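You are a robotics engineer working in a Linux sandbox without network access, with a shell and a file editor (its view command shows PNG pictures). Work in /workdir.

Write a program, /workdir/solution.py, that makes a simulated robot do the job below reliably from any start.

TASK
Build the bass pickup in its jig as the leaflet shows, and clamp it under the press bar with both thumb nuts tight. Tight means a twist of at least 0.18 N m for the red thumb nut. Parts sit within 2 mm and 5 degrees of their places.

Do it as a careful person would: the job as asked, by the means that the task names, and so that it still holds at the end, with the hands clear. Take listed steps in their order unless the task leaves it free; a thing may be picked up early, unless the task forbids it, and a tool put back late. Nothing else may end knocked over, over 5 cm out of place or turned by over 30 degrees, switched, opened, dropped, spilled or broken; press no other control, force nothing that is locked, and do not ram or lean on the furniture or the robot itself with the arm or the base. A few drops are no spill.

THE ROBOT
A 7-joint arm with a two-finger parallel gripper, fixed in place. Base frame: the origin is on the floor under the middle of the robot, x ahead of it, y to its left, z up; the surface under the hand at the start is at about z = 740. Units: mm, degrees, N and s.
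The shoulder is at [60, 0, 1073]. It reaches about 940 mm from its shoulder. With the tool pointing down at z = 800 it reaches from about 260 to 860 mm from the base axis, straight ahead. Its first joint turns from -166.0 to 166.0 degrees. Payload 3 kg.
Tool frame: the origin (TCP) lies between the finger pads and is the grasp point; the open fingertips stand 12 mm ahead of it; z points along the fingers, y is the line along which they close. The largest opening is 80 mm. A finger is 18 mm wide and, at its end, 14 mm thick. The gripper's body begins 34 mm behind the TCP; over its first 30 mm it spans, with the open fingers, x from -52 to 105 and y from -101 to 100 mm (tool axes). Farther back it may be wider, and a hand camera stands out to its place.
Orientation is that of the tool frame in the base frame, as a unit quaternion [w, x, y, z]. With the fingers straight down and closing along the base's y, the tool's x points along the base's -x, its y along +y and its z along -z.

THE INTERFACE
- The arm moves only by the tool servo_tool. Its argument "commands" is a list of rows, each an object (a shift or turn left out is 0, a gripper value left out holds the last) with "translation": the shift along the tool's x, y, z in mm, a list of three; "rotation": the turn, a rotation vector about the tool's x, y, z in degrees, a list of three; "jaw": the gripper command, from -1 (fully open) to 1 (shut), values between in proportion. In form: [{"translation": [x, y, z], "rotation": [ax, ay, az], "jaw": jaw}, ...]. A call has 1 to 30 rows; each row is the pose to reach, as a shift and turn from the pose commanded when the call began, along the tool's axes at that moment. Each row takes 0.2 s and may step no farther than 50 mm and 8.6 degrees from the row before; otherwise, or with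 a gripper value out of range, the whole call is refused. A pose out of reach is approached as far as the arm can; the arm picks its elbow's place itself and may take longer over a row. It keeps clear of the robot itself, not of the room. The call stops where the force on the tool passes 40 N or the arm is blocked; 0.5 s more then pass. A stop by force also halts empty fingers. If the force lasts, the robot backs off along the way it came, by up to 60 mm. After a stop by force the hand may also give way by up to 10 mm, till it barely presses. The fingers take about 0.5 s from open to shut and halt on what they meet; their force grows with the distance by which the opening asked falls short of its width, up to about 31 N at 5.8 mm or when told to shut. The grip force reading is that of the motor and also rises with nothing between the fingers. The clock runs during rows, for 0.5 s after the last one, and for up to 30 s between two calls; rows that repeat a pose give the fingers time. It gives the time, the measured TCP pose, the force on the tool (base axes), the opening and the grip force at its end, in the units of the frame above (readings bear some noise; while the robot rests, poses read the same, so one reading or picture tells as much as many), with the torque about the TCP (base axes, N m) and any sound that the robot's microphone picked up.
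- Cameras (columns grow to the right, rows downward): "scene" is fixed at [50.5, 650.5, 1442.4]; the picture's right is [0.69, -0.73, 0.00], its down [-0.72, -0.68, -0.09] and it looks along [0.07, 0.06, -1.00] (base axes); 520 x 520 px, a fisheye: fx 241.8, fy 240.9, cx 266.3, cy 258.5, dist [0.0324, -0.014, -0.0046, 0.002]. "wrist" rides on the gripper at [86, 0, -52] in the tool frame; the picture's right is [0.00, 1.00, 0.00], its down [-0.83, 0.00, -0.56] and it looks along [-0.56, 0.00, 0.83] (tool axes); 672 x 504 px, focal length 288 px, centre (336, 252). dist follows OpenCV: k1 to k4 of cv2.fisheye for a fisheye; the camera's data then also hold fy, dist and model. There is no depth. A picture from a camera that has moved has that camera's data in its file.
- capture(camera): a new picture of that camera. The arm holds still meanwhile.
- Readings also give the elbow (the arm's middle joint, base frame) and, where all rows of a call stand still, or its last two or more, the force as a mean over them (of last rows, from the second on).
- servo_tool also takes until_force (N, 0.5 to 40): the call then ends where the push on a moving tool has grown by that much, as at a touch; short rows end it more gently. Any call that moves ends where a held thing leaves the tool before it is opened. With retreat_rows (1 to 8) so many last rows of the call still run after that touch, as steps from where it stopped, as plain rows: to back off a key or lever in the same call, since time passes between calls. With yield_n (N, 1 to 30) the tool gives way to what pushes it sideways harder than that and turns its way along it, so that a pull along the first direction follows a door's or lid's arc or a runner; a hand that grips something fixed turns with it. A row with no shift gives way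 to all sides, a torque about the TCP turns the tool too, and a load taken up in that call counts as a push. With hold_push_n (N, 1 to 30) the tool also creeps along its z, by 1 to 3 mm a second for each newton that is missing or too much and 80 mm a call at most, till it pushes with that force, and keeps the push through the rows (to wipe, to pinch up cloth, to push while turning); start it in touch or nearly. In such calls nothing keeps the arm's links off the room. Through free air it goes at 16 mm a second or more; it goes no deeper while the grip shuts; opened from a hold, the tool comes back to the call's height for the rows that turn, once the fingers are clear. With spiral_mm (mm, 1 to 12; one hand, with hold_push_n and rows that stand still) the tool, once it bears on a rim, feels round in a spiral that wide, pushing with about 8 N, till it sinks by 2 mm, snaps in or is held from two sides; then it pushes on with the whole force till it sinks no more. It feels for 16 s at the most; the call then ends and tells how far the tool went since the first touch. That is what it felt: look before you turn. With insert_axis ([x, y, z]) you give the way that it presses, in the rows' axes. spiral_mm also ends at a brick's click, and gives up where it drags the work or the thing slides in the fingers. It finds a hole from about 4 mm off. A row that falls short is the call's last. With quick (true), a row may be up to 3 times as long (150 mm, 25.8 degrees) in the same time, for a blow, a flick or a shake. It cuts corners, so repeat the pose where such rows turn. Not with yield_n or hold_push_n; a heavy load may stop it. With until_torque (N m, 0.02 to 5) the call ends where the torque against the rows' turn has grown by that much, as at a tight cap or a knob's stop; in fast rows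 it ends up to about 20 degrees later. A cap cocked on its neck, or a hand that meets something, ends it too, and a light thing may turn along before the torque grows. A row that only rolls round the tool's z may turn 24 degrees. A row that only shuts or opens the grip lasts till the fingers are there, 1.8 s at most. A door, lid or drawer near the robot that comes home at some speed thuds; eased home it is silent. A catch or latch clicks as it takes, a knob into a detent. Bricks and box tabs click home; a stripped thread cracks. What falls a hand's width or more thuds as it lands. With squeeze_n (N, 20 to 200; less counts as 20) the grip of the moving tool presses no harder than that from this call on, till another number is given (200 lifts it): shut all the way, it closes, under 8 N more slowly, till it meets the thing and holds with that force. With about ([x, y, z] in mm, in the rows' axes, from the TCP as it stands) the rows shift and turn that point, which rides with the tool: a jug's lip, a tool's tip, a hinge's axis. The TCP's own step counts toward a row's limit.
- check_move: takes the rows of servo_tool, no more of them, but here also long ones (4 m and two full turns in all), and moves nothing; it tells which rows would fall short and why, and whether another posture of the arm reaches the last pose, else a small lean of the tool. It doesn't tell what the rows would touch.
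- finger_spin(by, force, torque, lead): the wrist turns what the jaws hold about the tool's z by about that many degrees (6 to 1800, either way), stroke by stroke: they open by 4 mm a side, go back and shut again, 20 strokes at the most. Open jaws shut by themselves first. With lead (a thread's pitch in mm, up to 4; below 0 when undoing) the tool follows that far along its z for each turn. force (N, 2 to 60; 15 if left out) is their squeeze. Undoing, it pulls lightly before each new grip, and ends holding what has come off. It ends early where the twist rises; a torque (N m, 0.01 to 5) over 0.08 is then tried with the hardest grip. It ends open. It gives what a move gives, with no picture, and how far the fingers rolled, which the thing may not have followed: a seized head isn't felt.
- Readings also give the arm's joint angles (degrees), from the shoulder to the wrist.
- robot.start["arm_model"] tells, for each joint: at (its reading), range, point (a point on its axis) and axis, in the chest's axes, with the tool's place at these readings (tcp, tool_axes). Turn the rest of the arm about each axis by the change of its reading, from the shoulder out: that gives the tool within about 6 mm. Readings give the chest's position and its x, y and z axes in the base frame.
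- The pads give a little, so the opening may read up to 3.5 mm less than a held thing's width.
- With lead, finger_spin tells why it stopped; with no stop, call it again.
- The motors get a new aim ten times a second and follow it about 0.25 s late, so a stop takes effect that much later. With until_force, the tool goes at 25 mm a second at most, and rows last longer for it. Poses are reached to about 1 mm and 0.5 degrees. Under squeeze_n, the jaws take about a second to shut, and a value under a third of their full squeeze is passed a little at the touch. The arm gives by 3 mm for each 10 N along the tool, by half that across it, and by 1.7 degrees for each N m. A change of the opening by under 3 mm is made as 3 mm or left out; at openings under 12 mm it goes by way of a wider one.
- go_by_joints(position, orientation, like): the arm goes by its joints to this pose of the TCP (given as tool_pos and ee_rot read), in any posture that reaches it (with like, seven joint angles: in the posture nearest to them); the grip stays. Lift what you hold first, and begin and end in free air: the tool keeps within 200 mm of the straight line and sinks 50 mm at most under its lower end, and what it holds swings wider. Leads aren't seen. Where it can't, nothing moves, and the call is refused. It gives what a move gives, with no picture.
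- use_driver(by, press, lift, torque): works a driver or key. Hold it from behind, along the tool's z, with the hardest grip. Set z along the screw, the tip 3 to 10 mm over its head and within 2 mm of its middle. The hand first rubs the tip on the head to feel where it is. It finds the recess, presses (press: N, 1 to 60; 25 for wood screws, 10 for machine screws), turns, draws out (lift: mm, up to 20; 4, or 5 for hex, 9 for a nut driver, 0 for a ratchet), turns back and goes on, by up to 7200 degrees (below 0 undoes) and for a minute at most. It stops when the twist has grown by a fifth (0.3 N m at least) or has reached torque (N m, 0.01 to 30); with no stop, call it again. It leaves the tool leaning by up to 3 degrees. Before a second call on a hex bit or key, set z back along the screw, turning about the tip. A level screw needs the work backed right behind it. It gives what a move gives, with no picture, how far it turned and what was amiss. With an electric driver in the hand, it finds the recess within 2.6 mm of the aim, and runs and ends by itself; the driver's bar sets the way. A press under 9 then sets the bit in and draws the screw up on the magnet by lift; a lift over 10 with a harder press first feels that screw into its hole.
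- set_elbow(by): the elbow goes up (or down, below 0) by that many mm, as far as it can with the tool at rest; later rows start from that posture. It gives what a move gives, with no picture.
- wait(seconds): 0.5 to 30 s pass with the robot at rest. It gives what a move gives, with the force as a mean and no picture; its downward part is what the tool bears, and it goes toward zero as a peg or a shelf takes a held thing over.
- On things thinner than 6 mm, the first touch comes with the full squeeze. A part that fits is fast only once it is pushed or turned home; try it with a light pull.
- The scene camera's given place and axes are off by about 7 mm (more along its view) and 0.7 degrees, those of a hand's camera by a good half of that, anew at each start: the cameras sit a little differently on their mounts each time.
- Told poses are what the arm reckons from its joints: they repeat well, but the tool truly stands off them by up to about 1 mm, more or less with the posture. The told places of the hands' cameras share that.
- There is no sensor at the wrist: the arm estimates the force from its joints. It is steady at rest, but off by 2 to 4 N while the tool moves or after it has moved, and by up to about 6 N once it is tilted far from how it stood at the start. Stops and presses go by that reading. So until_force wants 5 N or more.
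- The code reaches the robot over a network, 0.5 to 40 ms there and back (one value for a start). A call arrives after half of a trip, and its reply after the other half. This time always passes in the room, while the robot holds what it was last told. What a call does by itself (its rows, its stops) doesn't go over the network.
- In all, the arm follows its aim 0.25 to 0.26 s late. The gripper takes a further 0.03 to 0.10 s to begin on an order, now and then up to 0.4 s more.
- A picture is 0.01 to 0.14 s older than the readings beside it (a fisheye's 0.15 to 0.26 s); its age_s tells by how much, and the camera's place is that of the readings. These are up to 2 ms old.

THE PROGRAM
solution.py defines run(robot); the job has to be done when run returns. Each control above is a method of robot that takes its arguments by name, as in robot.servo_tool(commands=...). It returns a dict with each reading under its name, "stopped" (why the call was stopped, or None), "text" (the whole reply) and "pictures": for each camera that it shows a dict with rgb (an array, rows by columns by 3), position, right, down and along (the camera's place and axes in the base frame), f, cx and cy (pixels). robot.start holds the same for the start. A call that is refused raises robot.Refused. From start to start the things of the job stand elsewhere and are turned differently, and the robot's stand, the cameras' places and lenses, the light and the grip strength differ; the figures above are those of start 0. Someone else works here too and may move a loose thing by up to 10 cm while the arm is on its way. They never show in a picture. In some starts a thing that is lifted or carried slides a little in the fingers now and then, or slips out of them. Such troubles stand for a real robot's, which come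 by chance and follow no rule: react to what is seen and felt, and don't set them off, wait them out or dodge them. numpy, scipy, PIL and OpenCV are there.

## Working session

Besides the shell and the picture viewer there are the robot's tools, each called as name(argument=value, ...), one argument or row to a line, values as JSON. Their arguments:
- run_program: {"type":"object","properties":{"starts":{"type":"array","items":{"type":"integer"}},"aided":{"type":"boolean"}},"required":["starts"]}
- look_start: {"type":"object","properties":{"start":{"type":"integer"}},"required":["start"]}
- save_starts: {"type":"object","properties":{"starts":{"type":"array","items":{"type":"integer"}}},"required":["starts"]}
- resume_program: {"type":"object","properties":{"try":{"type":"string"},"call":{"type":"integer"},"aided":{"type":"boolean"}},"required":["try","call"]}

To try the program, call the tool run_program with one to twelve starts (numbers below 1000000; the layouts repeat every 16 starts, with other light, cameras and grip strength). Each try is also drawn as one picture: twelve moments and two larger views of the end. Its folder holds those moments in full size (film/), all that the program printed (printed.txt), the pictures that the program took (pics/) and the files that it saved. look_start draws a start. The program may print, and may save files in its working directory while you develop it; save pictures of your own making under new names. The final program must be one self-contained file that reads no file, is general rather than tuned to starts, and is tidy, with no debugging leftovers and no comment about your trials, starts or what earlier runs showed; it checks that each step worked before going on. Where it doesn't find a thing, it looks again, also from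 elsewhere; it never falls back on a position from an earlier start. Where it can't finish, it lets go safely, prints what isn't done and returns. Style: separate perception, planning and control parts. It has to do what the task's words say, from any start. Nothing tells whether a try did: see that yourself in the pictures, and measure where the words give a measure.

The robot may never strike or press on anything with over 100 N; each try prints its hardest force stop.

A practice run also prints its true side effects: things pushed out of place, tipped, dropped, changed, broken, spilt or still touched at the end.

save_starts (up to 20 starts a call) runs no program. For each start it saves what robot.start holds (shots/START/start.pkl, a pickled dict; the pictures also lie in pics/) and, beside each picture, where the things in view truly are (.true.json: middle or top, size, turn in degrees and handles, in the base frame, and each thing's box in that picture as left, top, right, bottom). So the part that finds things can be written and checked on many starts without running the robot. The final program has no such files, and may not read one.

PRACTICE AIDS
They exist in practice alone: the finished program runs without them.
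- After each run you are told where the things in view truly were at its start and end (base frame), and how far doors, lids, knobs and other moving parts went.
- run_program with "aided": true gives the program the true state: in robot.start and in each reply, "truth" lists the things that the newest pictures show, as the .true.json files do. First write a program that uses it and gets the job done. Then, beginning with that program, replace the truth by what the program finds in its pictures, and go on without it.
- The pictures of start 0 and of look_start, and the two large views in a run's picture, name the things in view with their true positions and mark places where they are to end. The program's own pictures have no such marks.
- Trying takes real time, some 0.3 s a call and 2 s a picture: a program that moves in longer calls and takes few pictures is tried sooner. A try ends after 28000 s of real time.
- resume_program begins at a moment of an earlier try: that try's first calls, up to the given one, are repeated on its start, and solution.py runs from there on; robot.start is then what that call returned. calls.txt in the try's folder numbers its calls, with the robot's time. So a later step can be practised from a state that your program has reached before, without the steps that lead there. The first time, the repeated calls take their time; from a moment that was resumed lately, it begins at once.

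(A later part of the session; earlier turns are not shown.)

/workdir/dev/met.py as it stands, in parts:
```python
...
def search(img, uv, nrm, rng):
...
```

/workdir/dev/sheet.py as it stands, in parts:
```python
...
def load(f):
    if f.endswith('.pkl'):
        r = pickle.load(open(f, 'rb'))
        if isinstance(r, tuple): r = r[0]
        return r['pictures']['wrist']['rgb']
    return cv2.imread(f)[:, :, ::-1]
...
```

```bash
cd /workdir; ls runs dev; head -75 runs/004_start0/printed.txt | cut -c1-220
```

```text
dev:
base.py
kin.py
m1.py
m2.py
m3.py
m4.py
m5.py
met.py
par0.pkl
sheet.py

runs:
002_start0
003_start0
003_start3
004_start0
stopped stopped in row 6: the force on the tool changed by as much as was asked; the commanded pose now lies on the row's line, as far along as the tool got
flat stopped in row 6: the force on the tool changed by as much as was asked; the commanded pose now lies on the row's line, as far along as the tool got [599.6, -219.4, 752.5] [-1.1, 0.4, 1.8] [-0.06, -0.17, -0.13] [-1.
    then [599.7, -219.6, 752.5] [-0.4, -0.1, 0.2] [-0.03, -0.19, -0.13]
time_s: 8.1
tool_pos: [600.0, -220.1, 859.5]
ee_rot: [0.001, 0.174, 0.985, 0.0]
contact_force: [0.7, 0.7, -0.9]
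wrist_torque: [-0.05, 0.06, -0.04]
grip_width: 19.9
gripper_force: 0.0
joint angles: [3.2, 26.3, -25.4, 119.8, 18.3, 37.5, -14.6]
elbow: [268.9, -23.9, 1323.1]
joints allow a turn about the tool's z of: [160.0, -240.0]
chest position: [0.1, -0.0, 1073.1]
chest axes: [[1.0, 0.0, -0.0001], [0.0, 1.0, 0.0], [0.0001, 0.0, 1.0]]
stopped stopped in row 17: the force on the tool changed by as much as was asked; the commanded pose now lies on the row's line, as far along as the tool got
cam down 15 stopped in row 17: the force on the tool changed by as much as was asked; the commanded pose now lies on the row's line, as far along as the tool got [760.3, -230.2, 754.5] [0.9, -0.2, 1.2] [0.16, 0.2, 0.13] 
    then [760.5, -230.2, 754.5] [1.3, -0.3, 0.3] [0.15, 0.19, 0.12]
stopped stopped in row 17: the force on the tool changed by as much as was asked; the commanded pose now lies on the row's line, as far along as the tool got
cam down 25 stopped in row 17: the force on the tool changed by as much as was asked; the commanded pose now lies on the row's line, as far along as the tool got [759.8, -229.9, 755.1] [0.8, -0.6, 0.1] [0.22, 0.14, 0.04]
    then [759.8, -230.0, 755.1] [0.8, -0.5, 0.4] [0.22, 0.14, 0.03]
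stopped stopped in row 17: the force on the tool passed its limit at 40 N (the readings are from after the stop); the commanded pose is now the measured one
cam down 35 stopped in row 17: the force on the tool passed its limit at 40 N (the readings are from after the stop); the commanded pose is now the measured one [759.8, -230.8, 755.3] [-0.3, 0.4, 0.6] [0.02, -0.05, 0.04]
    then [760.0, -230.7, 755.3] [-0.3, 0.5, 0.3] [0.03, -0.07, 0.03]
stopped stopped in row 13: the force on the tool changed by as much as was asked; the commanded pose now lies on the row's line, as far along as the tool got
cam down 45 stopped in row 13: the force on the tool changed by as much as was asked; the commanded pose now lies on the row's line, as far along as the tool got [760.4, -229.9, 772.6] [-1.9, 0.5, 3.8] [0.28, 0.27, 0.02]
    then [760.4, -229.9, 772.8] [0.0, -0.2, 1.0] [0.12, -0.09, 0.01]
stopped stopped in row 16: the force on the tool changed by as much as was asked; the commanded pose now lies on the row's line, as far along as the tool got
roll 15 stopped in row 16: the force on the tool changed by as much as was asked; the commanded pose now lies on the row's line, as far along as the tool got [759.9, -229.2, 758.5] [-0.3, 0.9, 1.1] [-0.07, 0.03, -0.13] [
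    then [759.9, -229.3, 758.5] [0.4, 0.6, -0.2] [-0.08, 0.0, -0.13]
stopped stopped in row 16: the force on the tool changed by as much as was asked; the commanded pose now lies on the row's line, as far along as the tool got
roll 25 stopped in row 16: the force on the tool changed by as much as was asked; the commanded pose now lies on the row's line, as far along as the tool got [760.1, -230.3, 761.5] [-1.7, 0.8, 3.6] [-0.11, 0.01, -0.1] [-
    then [760.1, -230.1, 761.6] [0.1, 0.3, 0.8] [-0.12, -0.09, -0.08]
stopped stopped in row 15: the force on the tool changed by as much as was asked; the commanded pose now lies on the row's line, as far along as the tool got
roll 35 stopped in row 15: the force on the tool changed by as much as was asked; the commanded pose now lies on the row's line, as far along as the tool got [759.5, -230.5, 764.9] [-0.1, 0.8, 1.4] [-0.04, 0.15, -0.07] [
    then [759.4, -230.5, 765.0] [0.1, 0.6, 1.4] [-0.05, 0.15, -0.07]
stopped stopped in row 11: the force on the tool changed by as much as was asked; the commanded pose now lies on the row's line, as far along as the tool got
cam up 30 stopped in row 11: the force on the tool changed by as much as was asked; the commanded pose now lies on the row's line, as far along as the tool got [760.9, -228.6, 755.2] [-0.3, -0.1, 0.8] [0.06, -0.15, 0.06]
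    then [760.6, -230.0, 755.2] [-0.5, 0.3, 0.2] [0.04, -0.06, -0.05]
stopped stopped in row 11: the force on the tool changed by as much as was asked; the commanded pose now lies on the row's line, as far along as the tool got
cam up 40 stopped in row 11: the force on the tool changed by as much as was asked; the commanded pose now lies on the row's line, as far along as the tool got [759.4, -230.5, 755.5] [0.2, 0.2, 1.3] [0.07, -0.02, 0.05] [
    then [759.5, -230.7, 755.5] [0.5, 0.2, 0.9] [0.08, -0.04, 0.05]
stopped stopped in row 11: the force on the tool changed by as much as was asked; the commanded pose now lies on the row's line, as far along as the tool got
cam up 50 stopped in row 11: the force on the tool changed by as much as was asked; the commanded pose now lies on the row's line, as far along as the tool got [761.6, -228.3, 755.0] [-1.0, -0.3, 0.5] [0.17, -0.22, 0.01]
    then [761.7, -228.5, 755.0] [-1.0, -0.2, 0.7] [0.17, -0.24, 0.02]
cam up 60 None [761.2, -230.8, 842.9] [0.5, -0.6, 2.2] [0.1, 0.04, -0.02] [-17.0, 50.1, -1.9, 107.4, -1.8, -32.6, -177.0] 97.1
    then [761.4, -230.6, 843.2] [0.9, -0.1, 1.7] [0.13, -0.13, -0.05]
0 [ 0.06 -0.07  0.  ] [-0.76 -0.23 -1.7 ] [-0.41 -0.08 -0.16]
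1 [0.32 0.05 0.  ] [-1.02 -0.25 -1.7 ] [-0.41 -0.08 -0.16]
2 [-0.27  0.18  0.  ] [-0.43 -0.48 -1.7 ] [-0.41 -0.08 -0.16]
3 [0.65 0.47 0.  ] [-0.55  0.13 -1.6 ] [-0.41 -0.08 -0.16]
4 [-0.35 -0.63  0.  ] [-0.75 -0.17 -1.5 ] [-0.41 -0.08 -0.16]
5 [-0.31  0.02  0.  ] [-0.69 -0.72 -1.5 ] [-0.41 -0.08 -0.16]
6 [-1.16 -0.11  0.  ] [-0.74  0.21 -1.8 ] [-0.41 -0.08 -0.16]
7 [-0.62 -0.37  0.  ] [-0.58 -0.43 -1.7 ] [-0.41 -0.08 -0.16]
8 [-0.27 -0.16  0.  ] [-1.03 -0.64 -1.8 ] [-0.41 -0.08 -0.16]
9 [0.21 0.52 0.  ] [-0.61 -0.52 -1.8 ] [-0.41 -0.08 -0.16]
10 [-0.06  0.68  0.  ] [-1.14  0.02 -1.6 ] [-0.41 -0.08 -0.16]
11 [-0.33  0.18  0.  ] [-0.77  0.52 -1.6 ] [-0.41 -0.08 -0.16]
12 [0.45 0.05 0.  ] [-0.85 -0.15 -1.8 ] [-0.41 -0.08 -0.16]
13 [-0.37 -0.46  0.  ] [-0.93 -0.34 -1.7 ] [-0.41 -0.08 -0.16]
14 [-0.23  0.11  0.  ] [-0.97 -0.91 -1.7 ] [-0.41 -0.08 -0.16]
15 [-0.5 -0.1  0. ] [-0.8 -0.7 -1.8] [-0.41 -0.08 -0.16]
16 [-0.08  0.27  0.  ] [-1.12 -0.07 -1.9 ] [-0.41 -0.08  0.  ]
17 [0.11 0.18 0.  ] [-1.11 -0.28 -1.6 ] [-0.41 -0.08 -0.16]
18 [-0.33 -0.06  0.  ] [-0.67 -0.04 -1.6 ] [-0.41 -0.08 -0.16]
19 [0.39 0.75 0.  ] [-0.69  0.05 -1.7 ] [-0.41 -0.08 -0.16]
20 [-0.63  0.76  0.  ] [-0.87 -0.06 -1.6 ] [-0.41 -0.08 -0.16]
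21 [0.67 0.39 0.  ] [-0.97  0.31 -1.6 ] [-0.41 -0.08 -0.16]
22 [ 0.13 -0.16  0.  ] [-1.23  0.06 -1.6 ] [-0.41 -0.08 -0.16]
23 [0.73 0.98 0.  ] [-1.03 -0.48 -1.7 ] [-0.41 -0.08 -0.16]
24 [0.9  0.66 0.  ] [-1.2  -0.16 -1.6 ] [-0.41 -0.08 -0.16]
25 [ 0.18 -0.6   0.  ] [-0.58 -0.2  -1.6 ] [-0.41 -0.08 -0.16]
26 [-0.    0.33  0.  ] [-1.   -0.33 -1.3 ] [-0.41 -0.08 -0.16]
27 [-0.64  0.2   0.  ] [-0.26 -0.3  -1.2 ] [-0.41 -0.08 -0.16]
```

```bash
mkdir -p /workdir/src; cd /workdir; cat > src/00_head.py <<'EOF'
"""Builds a bass pickup in its jig and clamps it under the press bar.

Order of work (from the leaflet): baseplate, two coils, eight rod magnets, cover, press bar, two thumb nuts.
The file has five parts: geometry and shapes, perception, planning, control, and the job itself.
Lengths are in mm, angles in degrees; a pose is a 4 x 4 matrix in the base frame unless said otherwise.
"""
import itertools
import math
from dataclasses import dataclass, field

import cv2
import numpy as np
from scipy import ndimage
from scipy.spatial import cKDTree
from scipy.spatial.transform import Rotation


# ======================================================================================================================
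# Geometry and shapes
# ======================================================================================================================

def frame(position=(0, 0, 0), axes=None):
    pose = np.eye(4)
    pose[:3, 3] = position
    if axes is not None:
        pose[:3, :3] = axes
    return pose


def shift(x=0.0, y=0.0, z=0.0):
    return frame((x, y, z))


def turn(x=0.0, y=0.0, z=0.0):
    """The turn by this rotation vector."""
    return frame(axes=cv2.Rodrigues(np.radians([x, y, z]))[0])


def level(x, y, z, yaw=0.0):
    return shift(x, y, z) @ turn(z=yaw)


def inverse(pose):
    return frame(-pose[:3, :3].T @ pose[:3, 3], pose[:3, :3].T)


def apply(pose, points):
    return np.asarray(points, float) @ pose[:3, :3].T + pose[:3, 3]


def nudged(pose, step):
    """The pose shifted by step[:3] and turned by step[3:] along its own axes."""
    return pose @ shift(*step[:3]) @ turn(*step[3:])


def step_between(a, b):
    """The step for which nudged(a, step) is b."""
    local = inverse(a) @ b
    return np.r_[local[:3, 3], np.degrees(Rotation.from_matrix(local[:3, :3]).as_rotvec())]


def distance(a, b):
    return float(np.linalg.norm(a[:3, 3] - b[:3, 3]))


def yaw_of(pose):
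    return math.degrees(math.atan2(pose[1, 0], pose[0, 0]))


def tilt_of(pose):
    return math.degrees(math.acos(np.clip(pose[2, 2], -1, 1)))


def wrap(angle, period=360.0):
    return (angle + period / 2) % period - period / 2


def heading(angle):
    return np.array([math.cos(math.radians(angle)), math.sin(math.radians(angle)), 0.0])


def unit(vectors):
    return vectors / np.maximum(np.linalg.norm(vectors, axis=-1, keepdims=True), 1e-9)


def box(x, y, z):
    """A box as its two opposite corners, from three (from, to) pairs."""
    return np.sort(np.array([x, y, z], float), axis=1).T


def slab(half_x, half_y, z0, z1, x=0.0, y=0.0):
    return box((x - half_x, x + half_x), (y - half_y, y + half_y), (z0, z1))


def corners(a_box):
    return np.array(list(itertools.product(*a_box.T)))


@dataclass
class Wall:
    """Sample points of an upright wall. Its upper and lower borders show as edges in a picture."""
    xy: np.ndarray
    outward: np.ndarray
    z0: float
    z1: float
    contrast: tuple = (0, 0, 0)   # colour by which the inside exceeds the outside; zero where that isn't known
    crease: bool = True           # whether the border between two visible faces shows
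    circle: tuple = None          # (x, y, radius) of a round wall


def straight(a, b, z0, z1, pitch=4.0, **options):
    """A flat wall from a to b whose outside lies on the right."""
    a, b = np.array(a, float), np.array(b, float)
    count = max(2, round(np.linalg.norm(b - a) / pitch))
    along = unit(b - a)
    xy = a + (b - a) * (np.arange(count)[:, None] + 0.5) / count
    return Wall(xy, np.tile([along[1], -along[0]], (count, 1)), z0, z1, **options)


def rectangle(half_x, half_y, trim, z0, z1, pitch=4.0, **options):
    x, y = half_x - trim, half_y - trim
    sides = [((-x, -half_y), (x, -half_y)), ((half_x, -y), (half_x, y)),
             ((x, half_y), (-x, half_y)), ((-half_x, y), (-half_x, -y))]
    return [straight(a, b, z0, z1, min(pitch, math.dist(a, b) / 6), **options) for a, b in sides]


def cylinder(x, y, radius, z0, z1, count=24, **options):
    outward = np.array([heading(360 * k / count)[:2] for k in range(count)])
    return Wall([x, y] + radius * outward, outward, z0, z1, circle=(x, y, radius), **options)


def hole(x, y, radius, z, count=12, contrast=(0.58, 0.58, 0.58)):
    rim = cylinder(x, y, radius, z, z, count)
    return Wall(rim.xy, -rim.outward, z, z, contrast)


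@dataclass
class Shape:
    """What a kind of thing looks like and the room it takes. Its origin is the middle of its foot."""
    name: str
    walls: list
    boxes: list
    round: bool = False
    roughness: float = 0.0        # how far the true outline strays from the walls

    @property
    def half(self):
        return self.boxes[0][1, :2]

    @property
    def height(self):
        return self.boxes[0][1, 2]


TABLE_Z = 740.0
JIG_HEIGHT = 16.4
ROW_Y = 11.2                      # the two coils lie this far to each side of the middle
BORE_X = (-28.5, -9.5, 9.5, 28.5)
PIN_X = 38.5
PIN_TOP = 12.0
STUD_X = 68.0
SLEEVE_TOP = 22.1
STUD_TOP = 45.2
SIDES = (1, -1)
PINS = [(a * PIN_X, b * ROW_Y) for a in SIDES for b in SIDES]
BORES = [(x, b * ROW_Y) for b in SIDES for x in BORE_X]


def fence_walls():
    """The blue fence round the nest: two U-shaped halves."""
    x, y, thick, gap, trim = 47.45, 25.95, 4.85, 16.5, 1.2
    ring = [(gap, y + thick), (gap, y), (x, y), (x, -y), (gap, -y), (gap, -y - thick),
            (x + thick, -y - thick), (x + thick, y + thick)]
    walls = []
    for side in SIDES:
        points = side * np.array(ring)
        for a, b in zip(points, np.roll(points, -1, axis=0)):
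            inset = trim * unit(b - a)
            walls.append(straight(a + inset, b - inset, 0, 2.25, contrast=(-1, 0, 0), crease=False))
    return walls


JIG = Shape('jig', fence_walls(),
            [slab(90, 43, -JIG_HEIGHT, 0), slab(106, 12, -JIG_HEIGHT, -8)]
            + [slab(7, 7, 0, SLEEVE_TOP, s * STUD_X) for s in SIDES]
            + [slab(3, 3, SLEEVE_TOP, STUD_TOP, s * STUD_X) for s in SIDES])
PLATE = Shape('baseplate',
              rectangle(47.1, 25.55, 1.5, 0, 2.9) + [cylinder(x, y, 1.5, 3.5, 10, 0) for x, y in PINS],
              [slab(47.1, 25.55, 0, 2.9)] + [slab(1.5, 1.5, 2.9, PIN_TOP, x, y) for x, y in PINS])
COIL = Shape('coil',
             rectangle(43.4, 10.75, 6, 14, 14, 6) + [hole(x, 0, 4.95, 14, 18) for x in BORE_X]
             + [hole(s * PIN_X, 0, 1.8, 14, 8) for s in SIDES],
             [slab(43.4, 10.8, 0, 14)])
MAGNET = Shape('magnet', [cylinder(0, 0, 4.7, 0.4, 18.6)], [slab(4.75, 4.75, 0, 19)], round=True, roughness=0.15)
COVER = Shape('cover',
              rectangle(46.15, 24.65, 5, 0, 16, 6) + [hole(x, y, 5.2, 16) for x, y in BORES],
              [slab(46.2, 24.7, 0, 16)])
BAR = Shape('press bar',
            rectangle(81.95, 18, 5, 0, 12, 6) + [hole(s * STUD_X, 0, 3.6, 12, 16) for s in SIDES],
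            [slab(82, 18, 0, 12)])
NUT = Shape('thumb nut', [cylinder(0, 0, 12.4, 5.3, 14.6, 48), hole(0, 0, 3.2, 15, 24)],
            [slab(13, 13, 0, 15)], round=True, roughness=0.3)


@dataclass(eq=False)
class Thing:
    shape: Shape
    pose: np.ndarray

    def solids(self):
        return [(self.pose, a_box) for a_box in self.shape.boxes]


def finger_boxes(opening):
    """The two fingers in the tool frame, in steps from their tips to the hand."""
    steps = [(9.0, 0, 14.3, -5, 12), (10, 6, 18, -13, -5), (10, 8, 23, -23, -13), (11, 8, 27, -46, -23)]
    return [box((-x, x), (side * (opening / 2 + y0), side * (opening / 2 + y1)), (z0, z1))
            for x, y0, y1, z0, z1 in steps for side in SIDES]


FINGERTIP = 12.0
HAND_BOXES = [box((-33, 33), (-102, 102), (-100, -34)), box((-52, 0), (-60, 60), (-100, -48)),
              box((30, 96), (-26, 26), (-100, -46)), box((30, 108), (-26, 26), (-100, -60))]
EOF
cat > src/10_fit.py <<'EOF'


# ======================================================================================================================
# Perception
# ======================================================================================================================

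CAMERA_MOUNT = frame((86.0, 0.0, -52.5), np.array([[0, 1, 0], [-0.8272, 0, -0.5619], [-0.5619, 0, 0.8272]]).T)
MOUNT_SPREAD = np.array([4, 4, 7, 0.6, 0.6, 0.6])
PROFILE_STEP = 0.5                # pixels between the samples across an edge


class Camera:
    """The wrist camera's place on the tool. All views share it, so a better estimate serves older views too."""

    def __init__(self):
        self.mount = CAMERA_MOUNT.copy()


class View:
    """A wrist picture with the state of the hand that took it."""

    def __init__(self, picture, tool, opening, camera):
        self.image = np.asarray(picture['rgb'], np.float32)
        self.focal = picture['f']
        self.centre = np.array([picture['cx'], picture['cy']]) - 0.5
        self.tool, self.opening, self.camera = tool, opening, camera

    @property
    def eye(self):
        return self.tool @ self.camera.mount

    def project(self, points):
        local = apply(inverse(self.eye), points)
        return local[..., :2] / np.maximum(local[..., 2:], 1e-3) * self.focal + self.centre

    def on_plane(self, pixels, z):
        """Where the rays through these pixels reach the height z."""
        pixels = np.asarray(pixels, float)
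        rays = np.concatenate([(pixels - self.centre) / self.focal, np.ones_like(pixels[..., :1])], -1)
        rays = rays @ self.eye[:3, :3].T
        return self.eye[:3, 3] + rays * (z - self.eye[2, 3]) / np.minimum(rays[..., 2:], -1e-3)

    def sample(self, pixels, image=None, smooth=cv2.INTER_LINEAR):
        grid = np.asarray(pixels, np.float32)
        image = self.image if image is None else image
        if grid.ndim == 2:
            return self.sample(grid[None], image, smooth)[0]
        return cv2.remap(image, grid[..., 0], grid[..., 1], smooth, borderMode=cv2.BORDER_REPLICATE)

    def shows(self, points, solids=(), margin=0.6):
        """Which points lie inside the picture, hidden neither by the hand nor by the given solids."""
        pixels = self.project(points)
        seen = np.all((pixels > 4) & (pixels < np.array(self.image.shape[1::-1]) - 5), axis=-1)
        hand = [(self.tool, part) for part in finger_boxes(self.opening) + HAND_BOXES[:1]]
        for pose, (low, high) in hand + list(solids):
            to_box = inverse(pose)
            start = apply(to_box, self.eye[:3, 3])
            rays = apply(to_box, points) - start + 1e-9
            a, b = (low - margin - start) / rays, (high + margin - start) / rays
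            enter, leave = np.minimum(a, b).max(-1), np.maximum(a, b).min(-1)
            seen &= (enter > leave) | (enter > 1) | (leave < 0)
        return seen


def visible_edges(shape, eye, focal):
    """Edge points of a shape seen from eye (in the shape's frame): places, directions, outward sides, contrasts."""
    found = []

    def add(xy, z, along, outward, contrast):
        count = len(xy)
        found.append(np.c_[xy, np.broadcast_to(z, count), np.broadcast_to(along, (count, 3)),
                           np.broadcast_to(outward, (count, 2)), np.zeros(count), np.tile(contrast, (count, 1))])

    for wall in shape.walls:
        if len(wall.xy):
            along = np.c_[-wall.outward[:, 1], wall.outward[:, 0], np.zeros(len(wall.xy))]
            ahead = ((eye[:2] - wall.xy) * wall.outward).sum(1)
            facing = ahead > 0
            wide = ahead * (wall.z1 - wall.z0) * focal / (eye @ eye) > 2.5
            for z, face_seen in ((wall.z1, eye[2] > wall.z1), (wall.z0, eye[2] < wall.z0)):
                if wall.z0 == wall.z1:
                    add(wall.xy, z, along, wall.outward, wall.contrast)
                    break
                outline = facing != face_seen
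                add(wall.xy[outline], z, along[outline], wall.outward[outline], wall.contrast)
                if face_seen and wall.crease:
                    add(wall.xy[wide], z, along[wide], wall.outward[wide], (0, 0, 0))
        if wall.circle:
            middle, radius = np.array(wall.circle[:2]), wall.circle[2]
            away = np.linalg.norm(eye[:2] - middle)
            count = min(10, int((wall.z1 - wall.z0) * away * focal / (eye @ eye) / 2))
            if away > radius and count:
                heights = wall.z0 + (wall.z1 - wall.z0) * (np.arange(count) + 0.5) / count
                bearing = math.degrees(math.atan2(*(eye[:2] - middle)[::-1]))
                for side in SIDES:
                    outward = heading(bearing + side * math.degrees(math.acos(radius / away)))[:2]
                    add(np.tile(middle + radius * outward, (count, 1)), heights, (0, 0, 1), outward, wall.contrast)
    return np.hsplit(np.vstack(found), 4)


class Edges:
    """The edge points of a thing in one view, and how strong an edge the picture has near each of them."""

    def __init__(self, view, shape, pose, solids):
        self.view = view
        points, along, outward, contrast = visible_edges(shape, apply(inverse(pose), view.eye[:3, 3]), view.focal)
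        seen = view.shows(apply(pose, points), solids)
        self.share = seen.mean()
        self.points, self.contrast = points[seen], contrast[seen]
        self.pixels = self.at(pose)
        self.along = unit(self.at(pose, 0.1 * along[seen]) - self.pixels)
        across = self.along[:, ::-1] * [1, -1]
        facing_out = ((self.at(pose, 0.1 * outward[seen]) - self.pixels) * across).sum(1) > 0
        self.across = np.where(facing_out[:, None], across, -across)
        self.slope = np.stack([self.offsets(nudged(pose, 0.01 * axis)) / 0.01 for axis in np.eye(6)], 1)
        self.scale = view.focal / distance(view.eye, pose)

    def at(self, pose, beside=0.0):
        return self.view.project(apply(pose, self.points + beside))

    def offsets(self, pose):
        """How far each point moves across its edge, in pixels, when the thing is at that pose."""
        return ((self.at(pose) - self.pixels) * self.across).sum(1)

    def strengths(self, reach):
        """The edge strength for each point at offsets from -reach to reach samples."""
        steps = np.arange(-reach - 4, reach + 5) * PROFILE_STEP
        line = self.pixels[:, None] + steps[:, None] * self.across[:, None]
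        profile = sum(self.view.sample(line + side * self.along[:, None], smooth=cv2.INTER_CUBIC) for side in (-1, 0, 1))
        fall = -ndimage.gaussian_filter1d(profile / 3, 1.3, axis=1, order=1)[:, 4:-4] / PROFILE_STEP
        signed = np.maximum((fall * self.contrast[:, None]).sum(2), 0)
        return np.where(self.contrast.any(1)[:, None], signed, np.linalg.norm(fall, axis=2) / math.sqrt(3))


def saturated(strength):
    """Edge strength mapped to 0..1, so that a faint clear edge counts nearly as much as a glaring one."""
    return strength ** 2 / (strength ** 2 + 4.0 ** 2)


def nearest_peaks(strength, expected, width):
    """For each profile, the offset (pixels) and strength of its most likely edge near the expected offset."""
    offsets = (np.arange(strength.shape[1]) - strength.shape[1] // 2) * PROFILE_STEP
    left, middle, right = strength[:, :-2], strength[:, 1:-1], strength[:, 2:]
    peaks = np.where((middle >= left) & (middle > right), middle, 0)
    best = np.argmax(np.sqrt(peaks) * np.exp(-0.5 * ((offsets[1:-1] - expected[:, None]) / width) ** 2), axis=1)
    rows = np.arange(len(best))
    a, b, c = left[rows, best], middle[rows, best], right[rows, best]
    fraction = np.clip(0.5 * (a - c) / np.minimum(a - 2 * b + c, -1e-6), -0.5, 0.5)
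    return offsets[best + 1] + fraction * PROFILE_STEP, peaks[rows, best]


def search_step(edges, spread):
    """The step, within about three spreads, that lays the most points on edges: an annealed random search."""
    slope = np.vstack([e.slope for e in edges]) * spread / PROFILE_STEP
    typical = np.linalg.norm(slope, axis=1)
    reach = int(min(3 * typical.max(), 160)) + 6
    strength = saturated(np.vstack([e.strengths(reach) for e in edges]))
    strength -= 0.5 * ndimage.uniform_filter1d(strength, 15, axis=1)
    rows = np.arange(len(slope))
    random = np.random.default_rng(0)
    best = np.zeros((1, 6))
    for size in (1.2, 0.4, 0.15, 0.06):
        tries = np.vstack([best, best[random.integers(len(best), size=1500)] + size * random.normal(size=(1500, 6))])
        blurred = ndimage.gaussian_filter1d(strength, 0.5 + 0.12 * size * np.median(typical), axis=1)
        columns = np.clip(np.rint(tries @ slope.T).astype(int) + reach, 0, 2 * reach)
        score = blurred[rows, columns].mean(1) - 0.002 * (tries ** 2).sum(1)
        best = tries[np.argsort(-score)[:30]]
    return best[0] * spread


@dataclass
class Fit:
    pose: np.ndarray
    quality: float = 0.0          # the share of the visible edge points that lie on an edge of the picture
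    share: float = 0.0            # the share of the edge points that are visible
    matches: list = field(default_factory=list)


def fit_pose(shape, guess, views, spread, solids=(), search=True):
    """Fits a shape to the edges in the views. spread tells how far the guess may be off along its six axes."""
    spread = np.maximum(np.array(spread, float), 1e-3)
    pose, fit = guess, Fit(guess)
    for width in ((None,) if search else ()) + (1.6, 1.1):
        edges = [e for e in (Edges(view, shape, pose, solids) for view in views) if len(e.points) >= 8]
        if not edges:
            return Fit(guess)
        if width is None:
            pose = nudged(pose, search_step(edges, spread))
            continue
        slope = np.vstack([e.slope for e in edges])
        strength = np.vstack([e.strengths(9) for e in edges])
        rough = np.concatenate([np.full(len(e.points), shape.roughness * e.scale) for e in edges])
        drift, step = step_between(guess, pose), np.zeros(6)
        for _ in range(4):
            offset, peak = nearest_peaks(strength, slope @ step, width + rough[:, None])
            tolerance = 0.4 * width + rough
            weight = saturated(peak) / (1 + ((offset - slope @ step) / tolerance) ** 2) ** 2 / (0.8 + rough) ** 2
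            step = np.linalg.solve(slope.T * weight @ slope + np.diag(spread ** -2),
                                   slope.T @ (weight * offset) - drift / spread ** 2)
        pose = nudged(pose, step)
        agree = saturated(peak) * (np.abs(offset - slope @ step) < 0.7 + 1.5 * rough)
        cuts = np.cumsum([len(e.points) for e in edges])[:-1]
        fit = Fit(pose, float(agree.mean()), max(e.share for e in edges),
                  list(zip(edges, np.split(offset, cuts), np.split(weight, cuts))))
    return fit


def calibrate(camera, views, jig):
    """Finds the camera's true place on the tool, and the jig's pose, from views of the jig from several sides."""
    for spread in ((5, 5, 6, 0.7, 0.7, 1.5), (1, 1, 1, 0.3, 0.3, 0.4)):
        fits = [fit_pose(JIG, jig, [view], spread, Thing(JIG, jig).solids()[2:]) for view in views]
        matches = [match for fit in fits if fit.quality > 0.6 for match in fit.matches]
        if len(matches) < 4:
            return None
        start, mount = jig, camera.mount

        def misfit(steps):
            camera.mount = nudged(mount, steps[6:])
            pose = nudged(start, steps[:6])
            seen = [np.sqrt(weight) * (edges.offsets(pose) - offset) for edges, offset, weight in matches]
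            prior = np.r_[pose[2, :2] / 0.001, step_between(CAMERA_MOUNT, camera.mount) / MOUNT_SPREAD]
            return np.concatenate(seen + [prior])

        steps = np.zeros(12)
        for _ in range(4):
            now = misfit(steps)
            slope = np.stack([(misfit(steps + 0.01 * axis) - now) / 0.01 for axis in np.eye(12)], 1)
            steps -= np.linalg.lstsq(slope, now, rcond=None)[0]
        misfit(steps)
        jig = nudged(start, steps[:6])
    return level(*jig[:3, 3], yaw_of(jig))
EOF
cat > dev/util.py <<'EOF'
import glob, pickle, sys, numpy as np, cv2
sys.path.insert(0, '/workdir/dev')
from sheet import sheet
def source(names=None):
    return ''.join(open(f).read() for f in sorted(glob.glob('/workdir/src/*.py')) if names is None or any(n in f for n in names))
def load_lib(g):
    import types
    m = types.ModuleType('lib'); sys.modules['lib'] = m
    open('/tmp/lib.py', 'w').write(source())
    exec(compile(source(), '/tmp/lib.py', 'exec'), m.__dict__)
    g.update({k: v for k, v in m.__dict__.items() if not k.startswith('__')}); return m
def draw(view, things, scale=3, margin=25, solids=(), gamma=0.8, full=False, text=None):
    import lib
    pts = [lib.Edges(view, s, p, solids).pixels for s, p in things]
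    allp = np.vstack(pts) if pts else np.zeros((0, 2))
    if full or not len(allp): lo, hi = np.array([0, 0]), np.array([672, 504])
    else: lo = np.maximum(allp.min(0) - margin, 0).astype(int); hi = np.minimum(allp.max(0) + margin, [672, 504]).astype(int)
    im = cv2.resize((255 * (view.image[lo[1]:hi[1], lo[0]:hi[0]].clip(0, 255) / 255) ** gamma).astype(np.uint8), None, fx=scale, fy=scale, interpolation=cv2.INTER_CUBIC)
    for k, uv in enumerate(pts):
        for a in (uv - lo + 0.5) * scale - 0.5: cv2.circle(im, (int(a[0] * 16), int(a[1] * 16)), int(8 + 5 * scale), [(0, 255, 0), (255, 0, 255), (0, 255, 255)][k % 3], -1, cv2.LINE_AA, 4)
    if text: cv2.putText(im, text, (3, 14), 0, 0.5, (255, 255, 0), 1, cv2.LINE_AA)
    return im
EOF
cat > dev/t1.py <<'EOF'
import sys; sys.path.insert(0,'dev')
from util import *; load_lib(globals())
import time
np.set_printoptions(precision=2,suppress=True,linewidth=200)
cam=Camera()
def V(n,run='003_start0'):
    r,m=pickle.load(open(f'runs/{run}/shot_{n}.pkl','rb')); q=m['ee_rot']
    return View(r['pictures']['wrist'],frame(m['tool_pos'],Rotation.from_quat(q[1:]+q[:1]).as_matrix()),m['grip_width'],cam)
for sel in ([0,1,2,3,4,5,6,7,8,9,10],[0,2,4,8,10],[1,4,6,8,10],[0,1,4,7,8,10]):
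    cam.mount=CAMERA_MOUNT.copy(); t=time.time()
    jig=calibrate(cam,[V(f'jig_{i}') for i in sel],level(643,302,756.4,91))
    print(sel,time.time()-t,cam.mount[:3,3],step_between(CAMERA_MOUNT,cam.mount),jig[:3,3],yaw_of(jig))
ims=[]
rng=np.random.default_rng(1)
for sh,p,ns in [(COIL,(548.2,231.7,740,30.2),[f'coil_{i}' for i in range(5)]),(COVER,(534.1,374.9,740,-91.9),[f'cover_{i}' for i in range(4)]),(BAR,(700.5,99.8,740,-92.6),[f'bar_{i}' for i in range(3)]),(NUT,(462.2,-58.5,740,0),[f'nut_{i}' for i in range(4)]),(MAGNET,(468.4,48.7,740,0),[f'mag_{i}' for i in range(4)])]:
    for n in ns:
        v=V(n); out=[]
        for k in range(5):
            t=time.time(); f=fit_pose(sh,nudged(level(*p),rng.normal(size=6)*[3,3,0,0,0,3]),[v],(3,3,0.2,0,0,3 if not sh.round else 0)); out.append([*(f.pose[:3,3]-p[:3]),wrap(yaw_of(f.pose)-p[3]),f.quality])
        print(n,np.mean(out,0),np.std(out,0),round(time.time()-t,3))
        ims.append(draw(v,[(sh,f.pose)],2))
EOF
python3 dev/t1.py
```

```text
Traceback (most recent call last):
  File "/workdir/dev/t1.py", line 2, in <module>
    from util import *; load_lib(globals())
                        ~~~~~~~~^^^^^^^^^^^
  File "/workdir/dev/util.py", line 10, in load_lib
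    exec(compile(source(), '/tmp/lib.py', 'exec'), m.__dict__)
    ~~~~^^^^^^^^^^^^^^^^^^^^^^^^^^^^^^^^^^^^^^^^^^^^^^^^^^^^^^
  File "/tmp/lib.py", line 188, in <module>
    rectangle(47.1, 25.55, 1.5, 0, 2.9) + [cylinder(x, y, 1.5, 3.5, 10, 0) for x, y in PINS],
                                           ~~~~~~~~^^^^^^^^^^^^^^^^^^^^^^^
  File "/tmp/lib.py", line 129, in cylinder
    return Wall([x, y] + radius * outward, outward, z0, z1, circle=(x, y, radius), **options)
                ~~~~~~~^~~~~~~~~~~~~~~~~~
ValueError: operands could not be broadcast together with shapes (2,) (0,) 
```

```bash
cd /workdir && ls -la . src dev runs && cat src/00_head.py
```

```text
.:
total 40
drwxr-xr-x  9 agent agent 4096 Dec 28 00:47 .
drwxr-xr-x 22 root  root  4096 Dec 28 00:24 ..
drwxr-xr-x  2 agent agent 4096 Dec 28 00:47 dev
drwxr-xr-x  2 agent agent 4096 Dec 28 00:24 pics
drwxr-xr-x  6 agent agent 4096 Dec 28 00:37 runs
drwxr-xr-x 18 agent agent 4096 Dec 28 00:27 shots
-rw-r--r--  1 agent agent 4039 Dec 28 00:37 solution.py
drwxr-xr-x  2 agent agent 4096 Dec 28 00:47 src
drwxr-xr-x  3 agent agent 4096 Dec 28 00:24 start0
drwxr-xr-x  2 agent agent 4096 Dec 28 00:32 view

dev:
total 60
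drwxr-xr-x 2 agent agent 4096 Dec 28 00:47 .
drwxr-xr-x 9 agent agent 4096 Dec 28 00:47 ..
-rw-r--r-- 1 agent agent 2405 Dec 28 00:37 base.py
-rw-r--r-- 1 agent agent  540 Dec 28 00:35 kin.py
-rw-r--r-- 1 agent agent  697 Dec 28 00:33 m1.py
-rw-r--r-- 1 agent agent 1571 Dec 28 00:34 m2.py
-rw-r--r-- 1 agent agent 2078 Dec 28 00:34 m3.py
-rw-r--r-- 1 agent agent 2396 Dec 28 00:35 m4.py
-rw-r--r-- 1 agent agent 1216 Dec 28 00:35 m5.py
-rw-r--r-- 1 agent agent 6581 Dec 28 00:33 met.py
-rw-r--r-- 1 agent agent 2412 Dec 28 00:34 par0.pkl
-rw-r--r-- 1 agent agent 1340 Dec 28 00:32 sheet.py
-rw-r--r-- 1 agent agent 1444 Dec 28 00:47 t1.py
-rw-r--r-- 1 agent agent 1462 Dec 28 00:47 util.py

runs:
total 24
drwxr-xr-x 6 agent agent 4096 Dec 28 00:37 .
drwxr-xr-x 9 agent agent 4096 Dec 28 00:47 ..
drwxr-xr-x 4 agent agent 4096 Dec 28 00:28 002_start0
drwxr-xr-x 4 agent agent 4096 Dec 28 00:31 003_start0
drwxr-xr-x 4 agent agent 4096 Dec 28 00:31 003_start3
drwxr-xr-x 4 agent agent 4096 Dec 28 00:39 004_start0

src:
total 28
drwxr-xr-x 2 agent agent  4096 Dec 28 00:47 .
drwxr-xr-x 9 agent agent  4096 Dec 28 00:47 ..
-rw-r--r-- 1 agent agent  7749 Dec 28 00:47 00_head.py
-rw-r--r-- 1 agent agent 12003 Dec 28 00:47 10_fit.py
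"""Builds a bass pickup in its jig and clamps it under the press bar.

Order of work (from the leaflet): baseplate, two coils, eight rod magnets, cover, press bar, two thumb nuts.
The file has five parts: geometry and shapes, perception, planning, control, and the job itself.
Lengths are in mm, angles in degrees; a pose is a 4 x 4 matrix in the base frame unless said otherwise.
"""
import itertools
import math
from dataclasses import dataclass, field

import cv2
import numpy as np
from scipy import ndimage
from scipy.spatial import cKDTree
from scipy.spatial.transform import Rotation


# ======================================================================================================================
# Geometry and shapes
# ======================================================================================================================

def frame(position=(0, 0, 0), axes=None):
    pose = np.eye(4)
    pose[:3, 3] = position
    if axes is not None:
        pose[:3, :3] = axes
    return pose


def shift(x=0.0, y=0.0, z=0.0):
    return frame((x, y, z))


def turn(x=0.0, y=0.0, z=0.0):
    """The turn by this rotation vector."""
    return frame(axes=cv2.Rodrigues(np.radians([x, y, z]))[0])


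def level(x, y, z, yaw=0.0):
    return shift(x, y, z) @ turn(z=yaw)


def inverse(pose):
    return frame(-pose[:3, :3].T @ pose[:3, 3], pose[:3, :3].T)


def apply(pose, points):
    return np.asarray(points, float) @ pose[:3, :3].T + pose[:3, 3]


def nudged(pose, step):
    """The pose shifted by step[:3] and turned by step[3:] along its own axes."""
    return pose @ shift(*step[:3]) @ turn(*step[3:])


def step_between(a, b):
    """The step for which nudged(a, step) is b."""
    local = inverse(a) @ b
    return np.r_[local[:3, 3], np.degrees(Rotation.from_matrix(local[:3, :3]).as_rotvec())]


def distance(a, b):
    return float(np.linalg.norm(a[:3, 3] - b[:3, 3]))


def yaw_of(pose):
    return math.degrees(math.atan2(pose[1, 0], pose[0, 0]))


def tilt_of(pose):
    return math.degrees(math.acos(np.clip(pose[2, 2], -1, 1)))


def wrap(angle, period=360.0):
    return (angle + period / 2) % period - period / 2


def heading(angle):
    return np.array([math.cos(math.radians(angle)), math.sin(math.radians(angle)), 0.0])


def unit(vectors):
    return vectors / np.maximum(np.linalg.norm(vectors, axis=-1, keepdims=True), 1e-9)


def box(x, y, z):
    """A box as its two opposite corners, from three (from, to) pairs."""
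    return np.sort(np.array([x, y, z], float), axis=1).T


def slab(half_x, half_y, z0, z1, x=0.0, y=0.0):
    return box((x - half_x, x + half_x), (y - half_y, y + half_y), (z0, z1))


def corners(a_box):
    return np.array(list(itertools.product(*a_box.T)))


@dataclass
class Wall:
    """Sample points of an upright wall. Its upper and lower borders show as edges in a picture."""
    xy: np.ndarray
    outward: np.ndarray
    z0: float
    z1: float
    contrast: tuple = (0, 0, 0)   # colour by which the inside exceeds the outside; zero where that isn't known
    crease: bool = True           # whether the border between two visible faces shows
    circle: tuple = None          # (x, y, radius) of a round wall


def straight(a, b, z0, z1, pitch=4.0, **options):
    """A flat wall from a to b whose outside lies on the right."""
    a, b = np.array(a, float), np.array(b, float)
    count = max(2, round(np.linalg.norm(b - a) / pitch))
    along = unit(b - a)
    xy = a + (b - a) * (np.arange(count)[:, None] + 0.5) / count
    return Wall(xy, np.tile([along[1], -along[0]], (count, 1)), z0, z1, **options)


def rectangle(half_x, half_y, trim, z0, z1, pitch=4.0, **options):
    x, y = half_x - trim, half_y - trim
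    sides = [((-x, -half_y), (x, -half_y)), ((half_x, -y), (half_x, y)),
             ((x, half_y), (-x, half_y)), ((-half_x, y), (-half_x, -y))]
    return [straight(a, b, z0, z1, min(pitch, math.dist(a, b) / 6), **options) for a, b in sides]


def cylinder(x, y, radius, z0, z1, count=24, **options):
    outward = np.array([heading(360 * k / count)[:2] for k in range(count)])
    return Wall([x, y] + radius * outward, outward, z0, z1, circle=(x, y, radius), **options)


def hole(x, y, radius, z, count=12, contrast=(0.58, 0.58, 0.58)):
    rim = cylinder(x, y, radius, z, z, count)
    return Wall(rim.xy, -rim.outward, z, z, contrast)


@dataclass
class Shape:
    """What a kind of thing looks like and the room it takes. Its origin is the middle of its foot."""
    name: str
    walls: list
    boxes: list
    round: bool = False
    roughness: float = 0.0        # how far the true outline strays from the walls

    @property
    def half(self):
        return self.boxes[0][1, :2]

    @property
    def height(self):
        return self.boxes[0][1, 2]


TABLE_Z = 740.0
JIG_HEIGHT = 16.4
ROW_Y = 11.2                      # the two coils lie this far to each side of the middle
BORE_X = (-28.5, -9.5, 9.5, 28.5)
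PIN_X = 38.5
PIN_TOP = 12.0
STUD_X = 68.0
SLEEVE_TOP = 22.1
STUD_TOP = 45.2
SIDES = (1, -1)
PINS = [(a * PIN_X, b * ROW_Y) for a in SIDES for b in SIDES]
BORES = [(x, b * ROW_Y) for b in SIDES for x in BORE_X]


def fence_walls():
    """The blue fence round the nest: two U-shaped halves."""
    x, y, thick, gap, trim = 47.45, 25.95, 4.85, 16.5, 1.2
    ring = [(gap, y + thick), (gap, y), (x, y), (x, -y), (gap, -y), (gap, -y - thick),
            (x + thick, -y - thick), (x + thick, y + thick)]
    walls = []
    for side in SIDES:
        points = side * np.array(ring)
        for a, b in zip(points, np.roll(points, -1, axis=0)):
            inset = trim * unit(b - a)
            walls.append(straight(a + inset, b - inset, 0, 2.25, contrast=(-1, 0, 0), crease=False))
    return walls


JIG = Shape('jig', fence_walls(),
            [slab(90, 43, -JIG_HEIGHT, 0), slab(106, 12, -JIG_HEIGHT, -8)]
            + [slab(7, 7, 0, SLEEVE_TOP, s * STUD_X) for s in SIDES]
            + [slab(3, 3, SLEEVE_TOP, STUD_TOP, s * STUD_X) for s in SIDES])
PLATE = Shape('baseplate',
              rectangle(47.1, 25.55, 1.5, 0, 2.9) + [cylinder(x, y, 1.5, 3.5, 10, 0) for x, y in PINS],
              [slab(47.1, 25.55, 0, 2.9)] + [slab(1.5, 1.5, 2.9, PIN_TOP, x, y) for x, y in PINS])
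COIL = Shape('coil',
             rectangle(43.4, 10.75, 6, 14, 14, 6) + [hole(x, 0, 4.95, 14, 18) for x in BORE_X]
             + [hole(s * PIN_X, 0, 1.8, 14, 8) for s in SIDES],
             [slab(43.4, 10.8, 0, 14)])
MAGNET = Shape('magnet', [cylinder(0, 0, 4.7, 0.4, 18.6)], [slab(4.75, 4.75, 0, 19)], round=True, roughness=0.15)
COVER = Shape('cover',
              rectangle(46.15, 24.65, 5, 0, 16, 6) + [hole(x, y, 5.2, 16) for x, y in BORES],
              [slab(46.2, 24.7, 0, 16)])
BAR = Shape('press bar',
            rectangle(81.95, 18, 5, 0, 12, 6) + [hole(s * STUD_X, 0, 3.6, 12, 16) for s in SIDES],
            [slab(82, 18, 0, 12)])
NUT = Shape('thumb nut', [cylinder(0, 0, 12.4, 5.3, 14.6, 48), hole(0, 0, 3.2, 15, 24)],
            [slab(13, 13, 0, 15)], round=True, roughness=0.3)


@dataclass(eq=False)
class Thing:
    shape: Shape
    pose: np.ndarray

    def solids(self):
        return [(self.pose, a_box) for a_box in self.shape.boxes]


def finger_boxes(opening):
    """The two fingers in the tool frame, in steps from their tips to the hand."""
    steps = [(9.0, 0, 14.3, -5, 12), (10, 6, 18, -13, -5), (10, 8, 23, -23, -13), (11, 8, 27, -46, -23)]
    return [box((-x, x), (side * (opening / 2 + y0), side * (opening / 2 + y1)), (z0, z1))
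            for x, y0, y1, z0, z1 in steps for side in SIDES]


FINGERTIP = 12.0
HAND_BOXES = [box((-33, 33), (-102, 102), (-100, -34)), box((-52, 0), (-60, 60), (-100, -48)),
              box((30, 96), (-26, 26), (-100, -46)), box((30, 108), (-26, 26), (-100, -60))]
```

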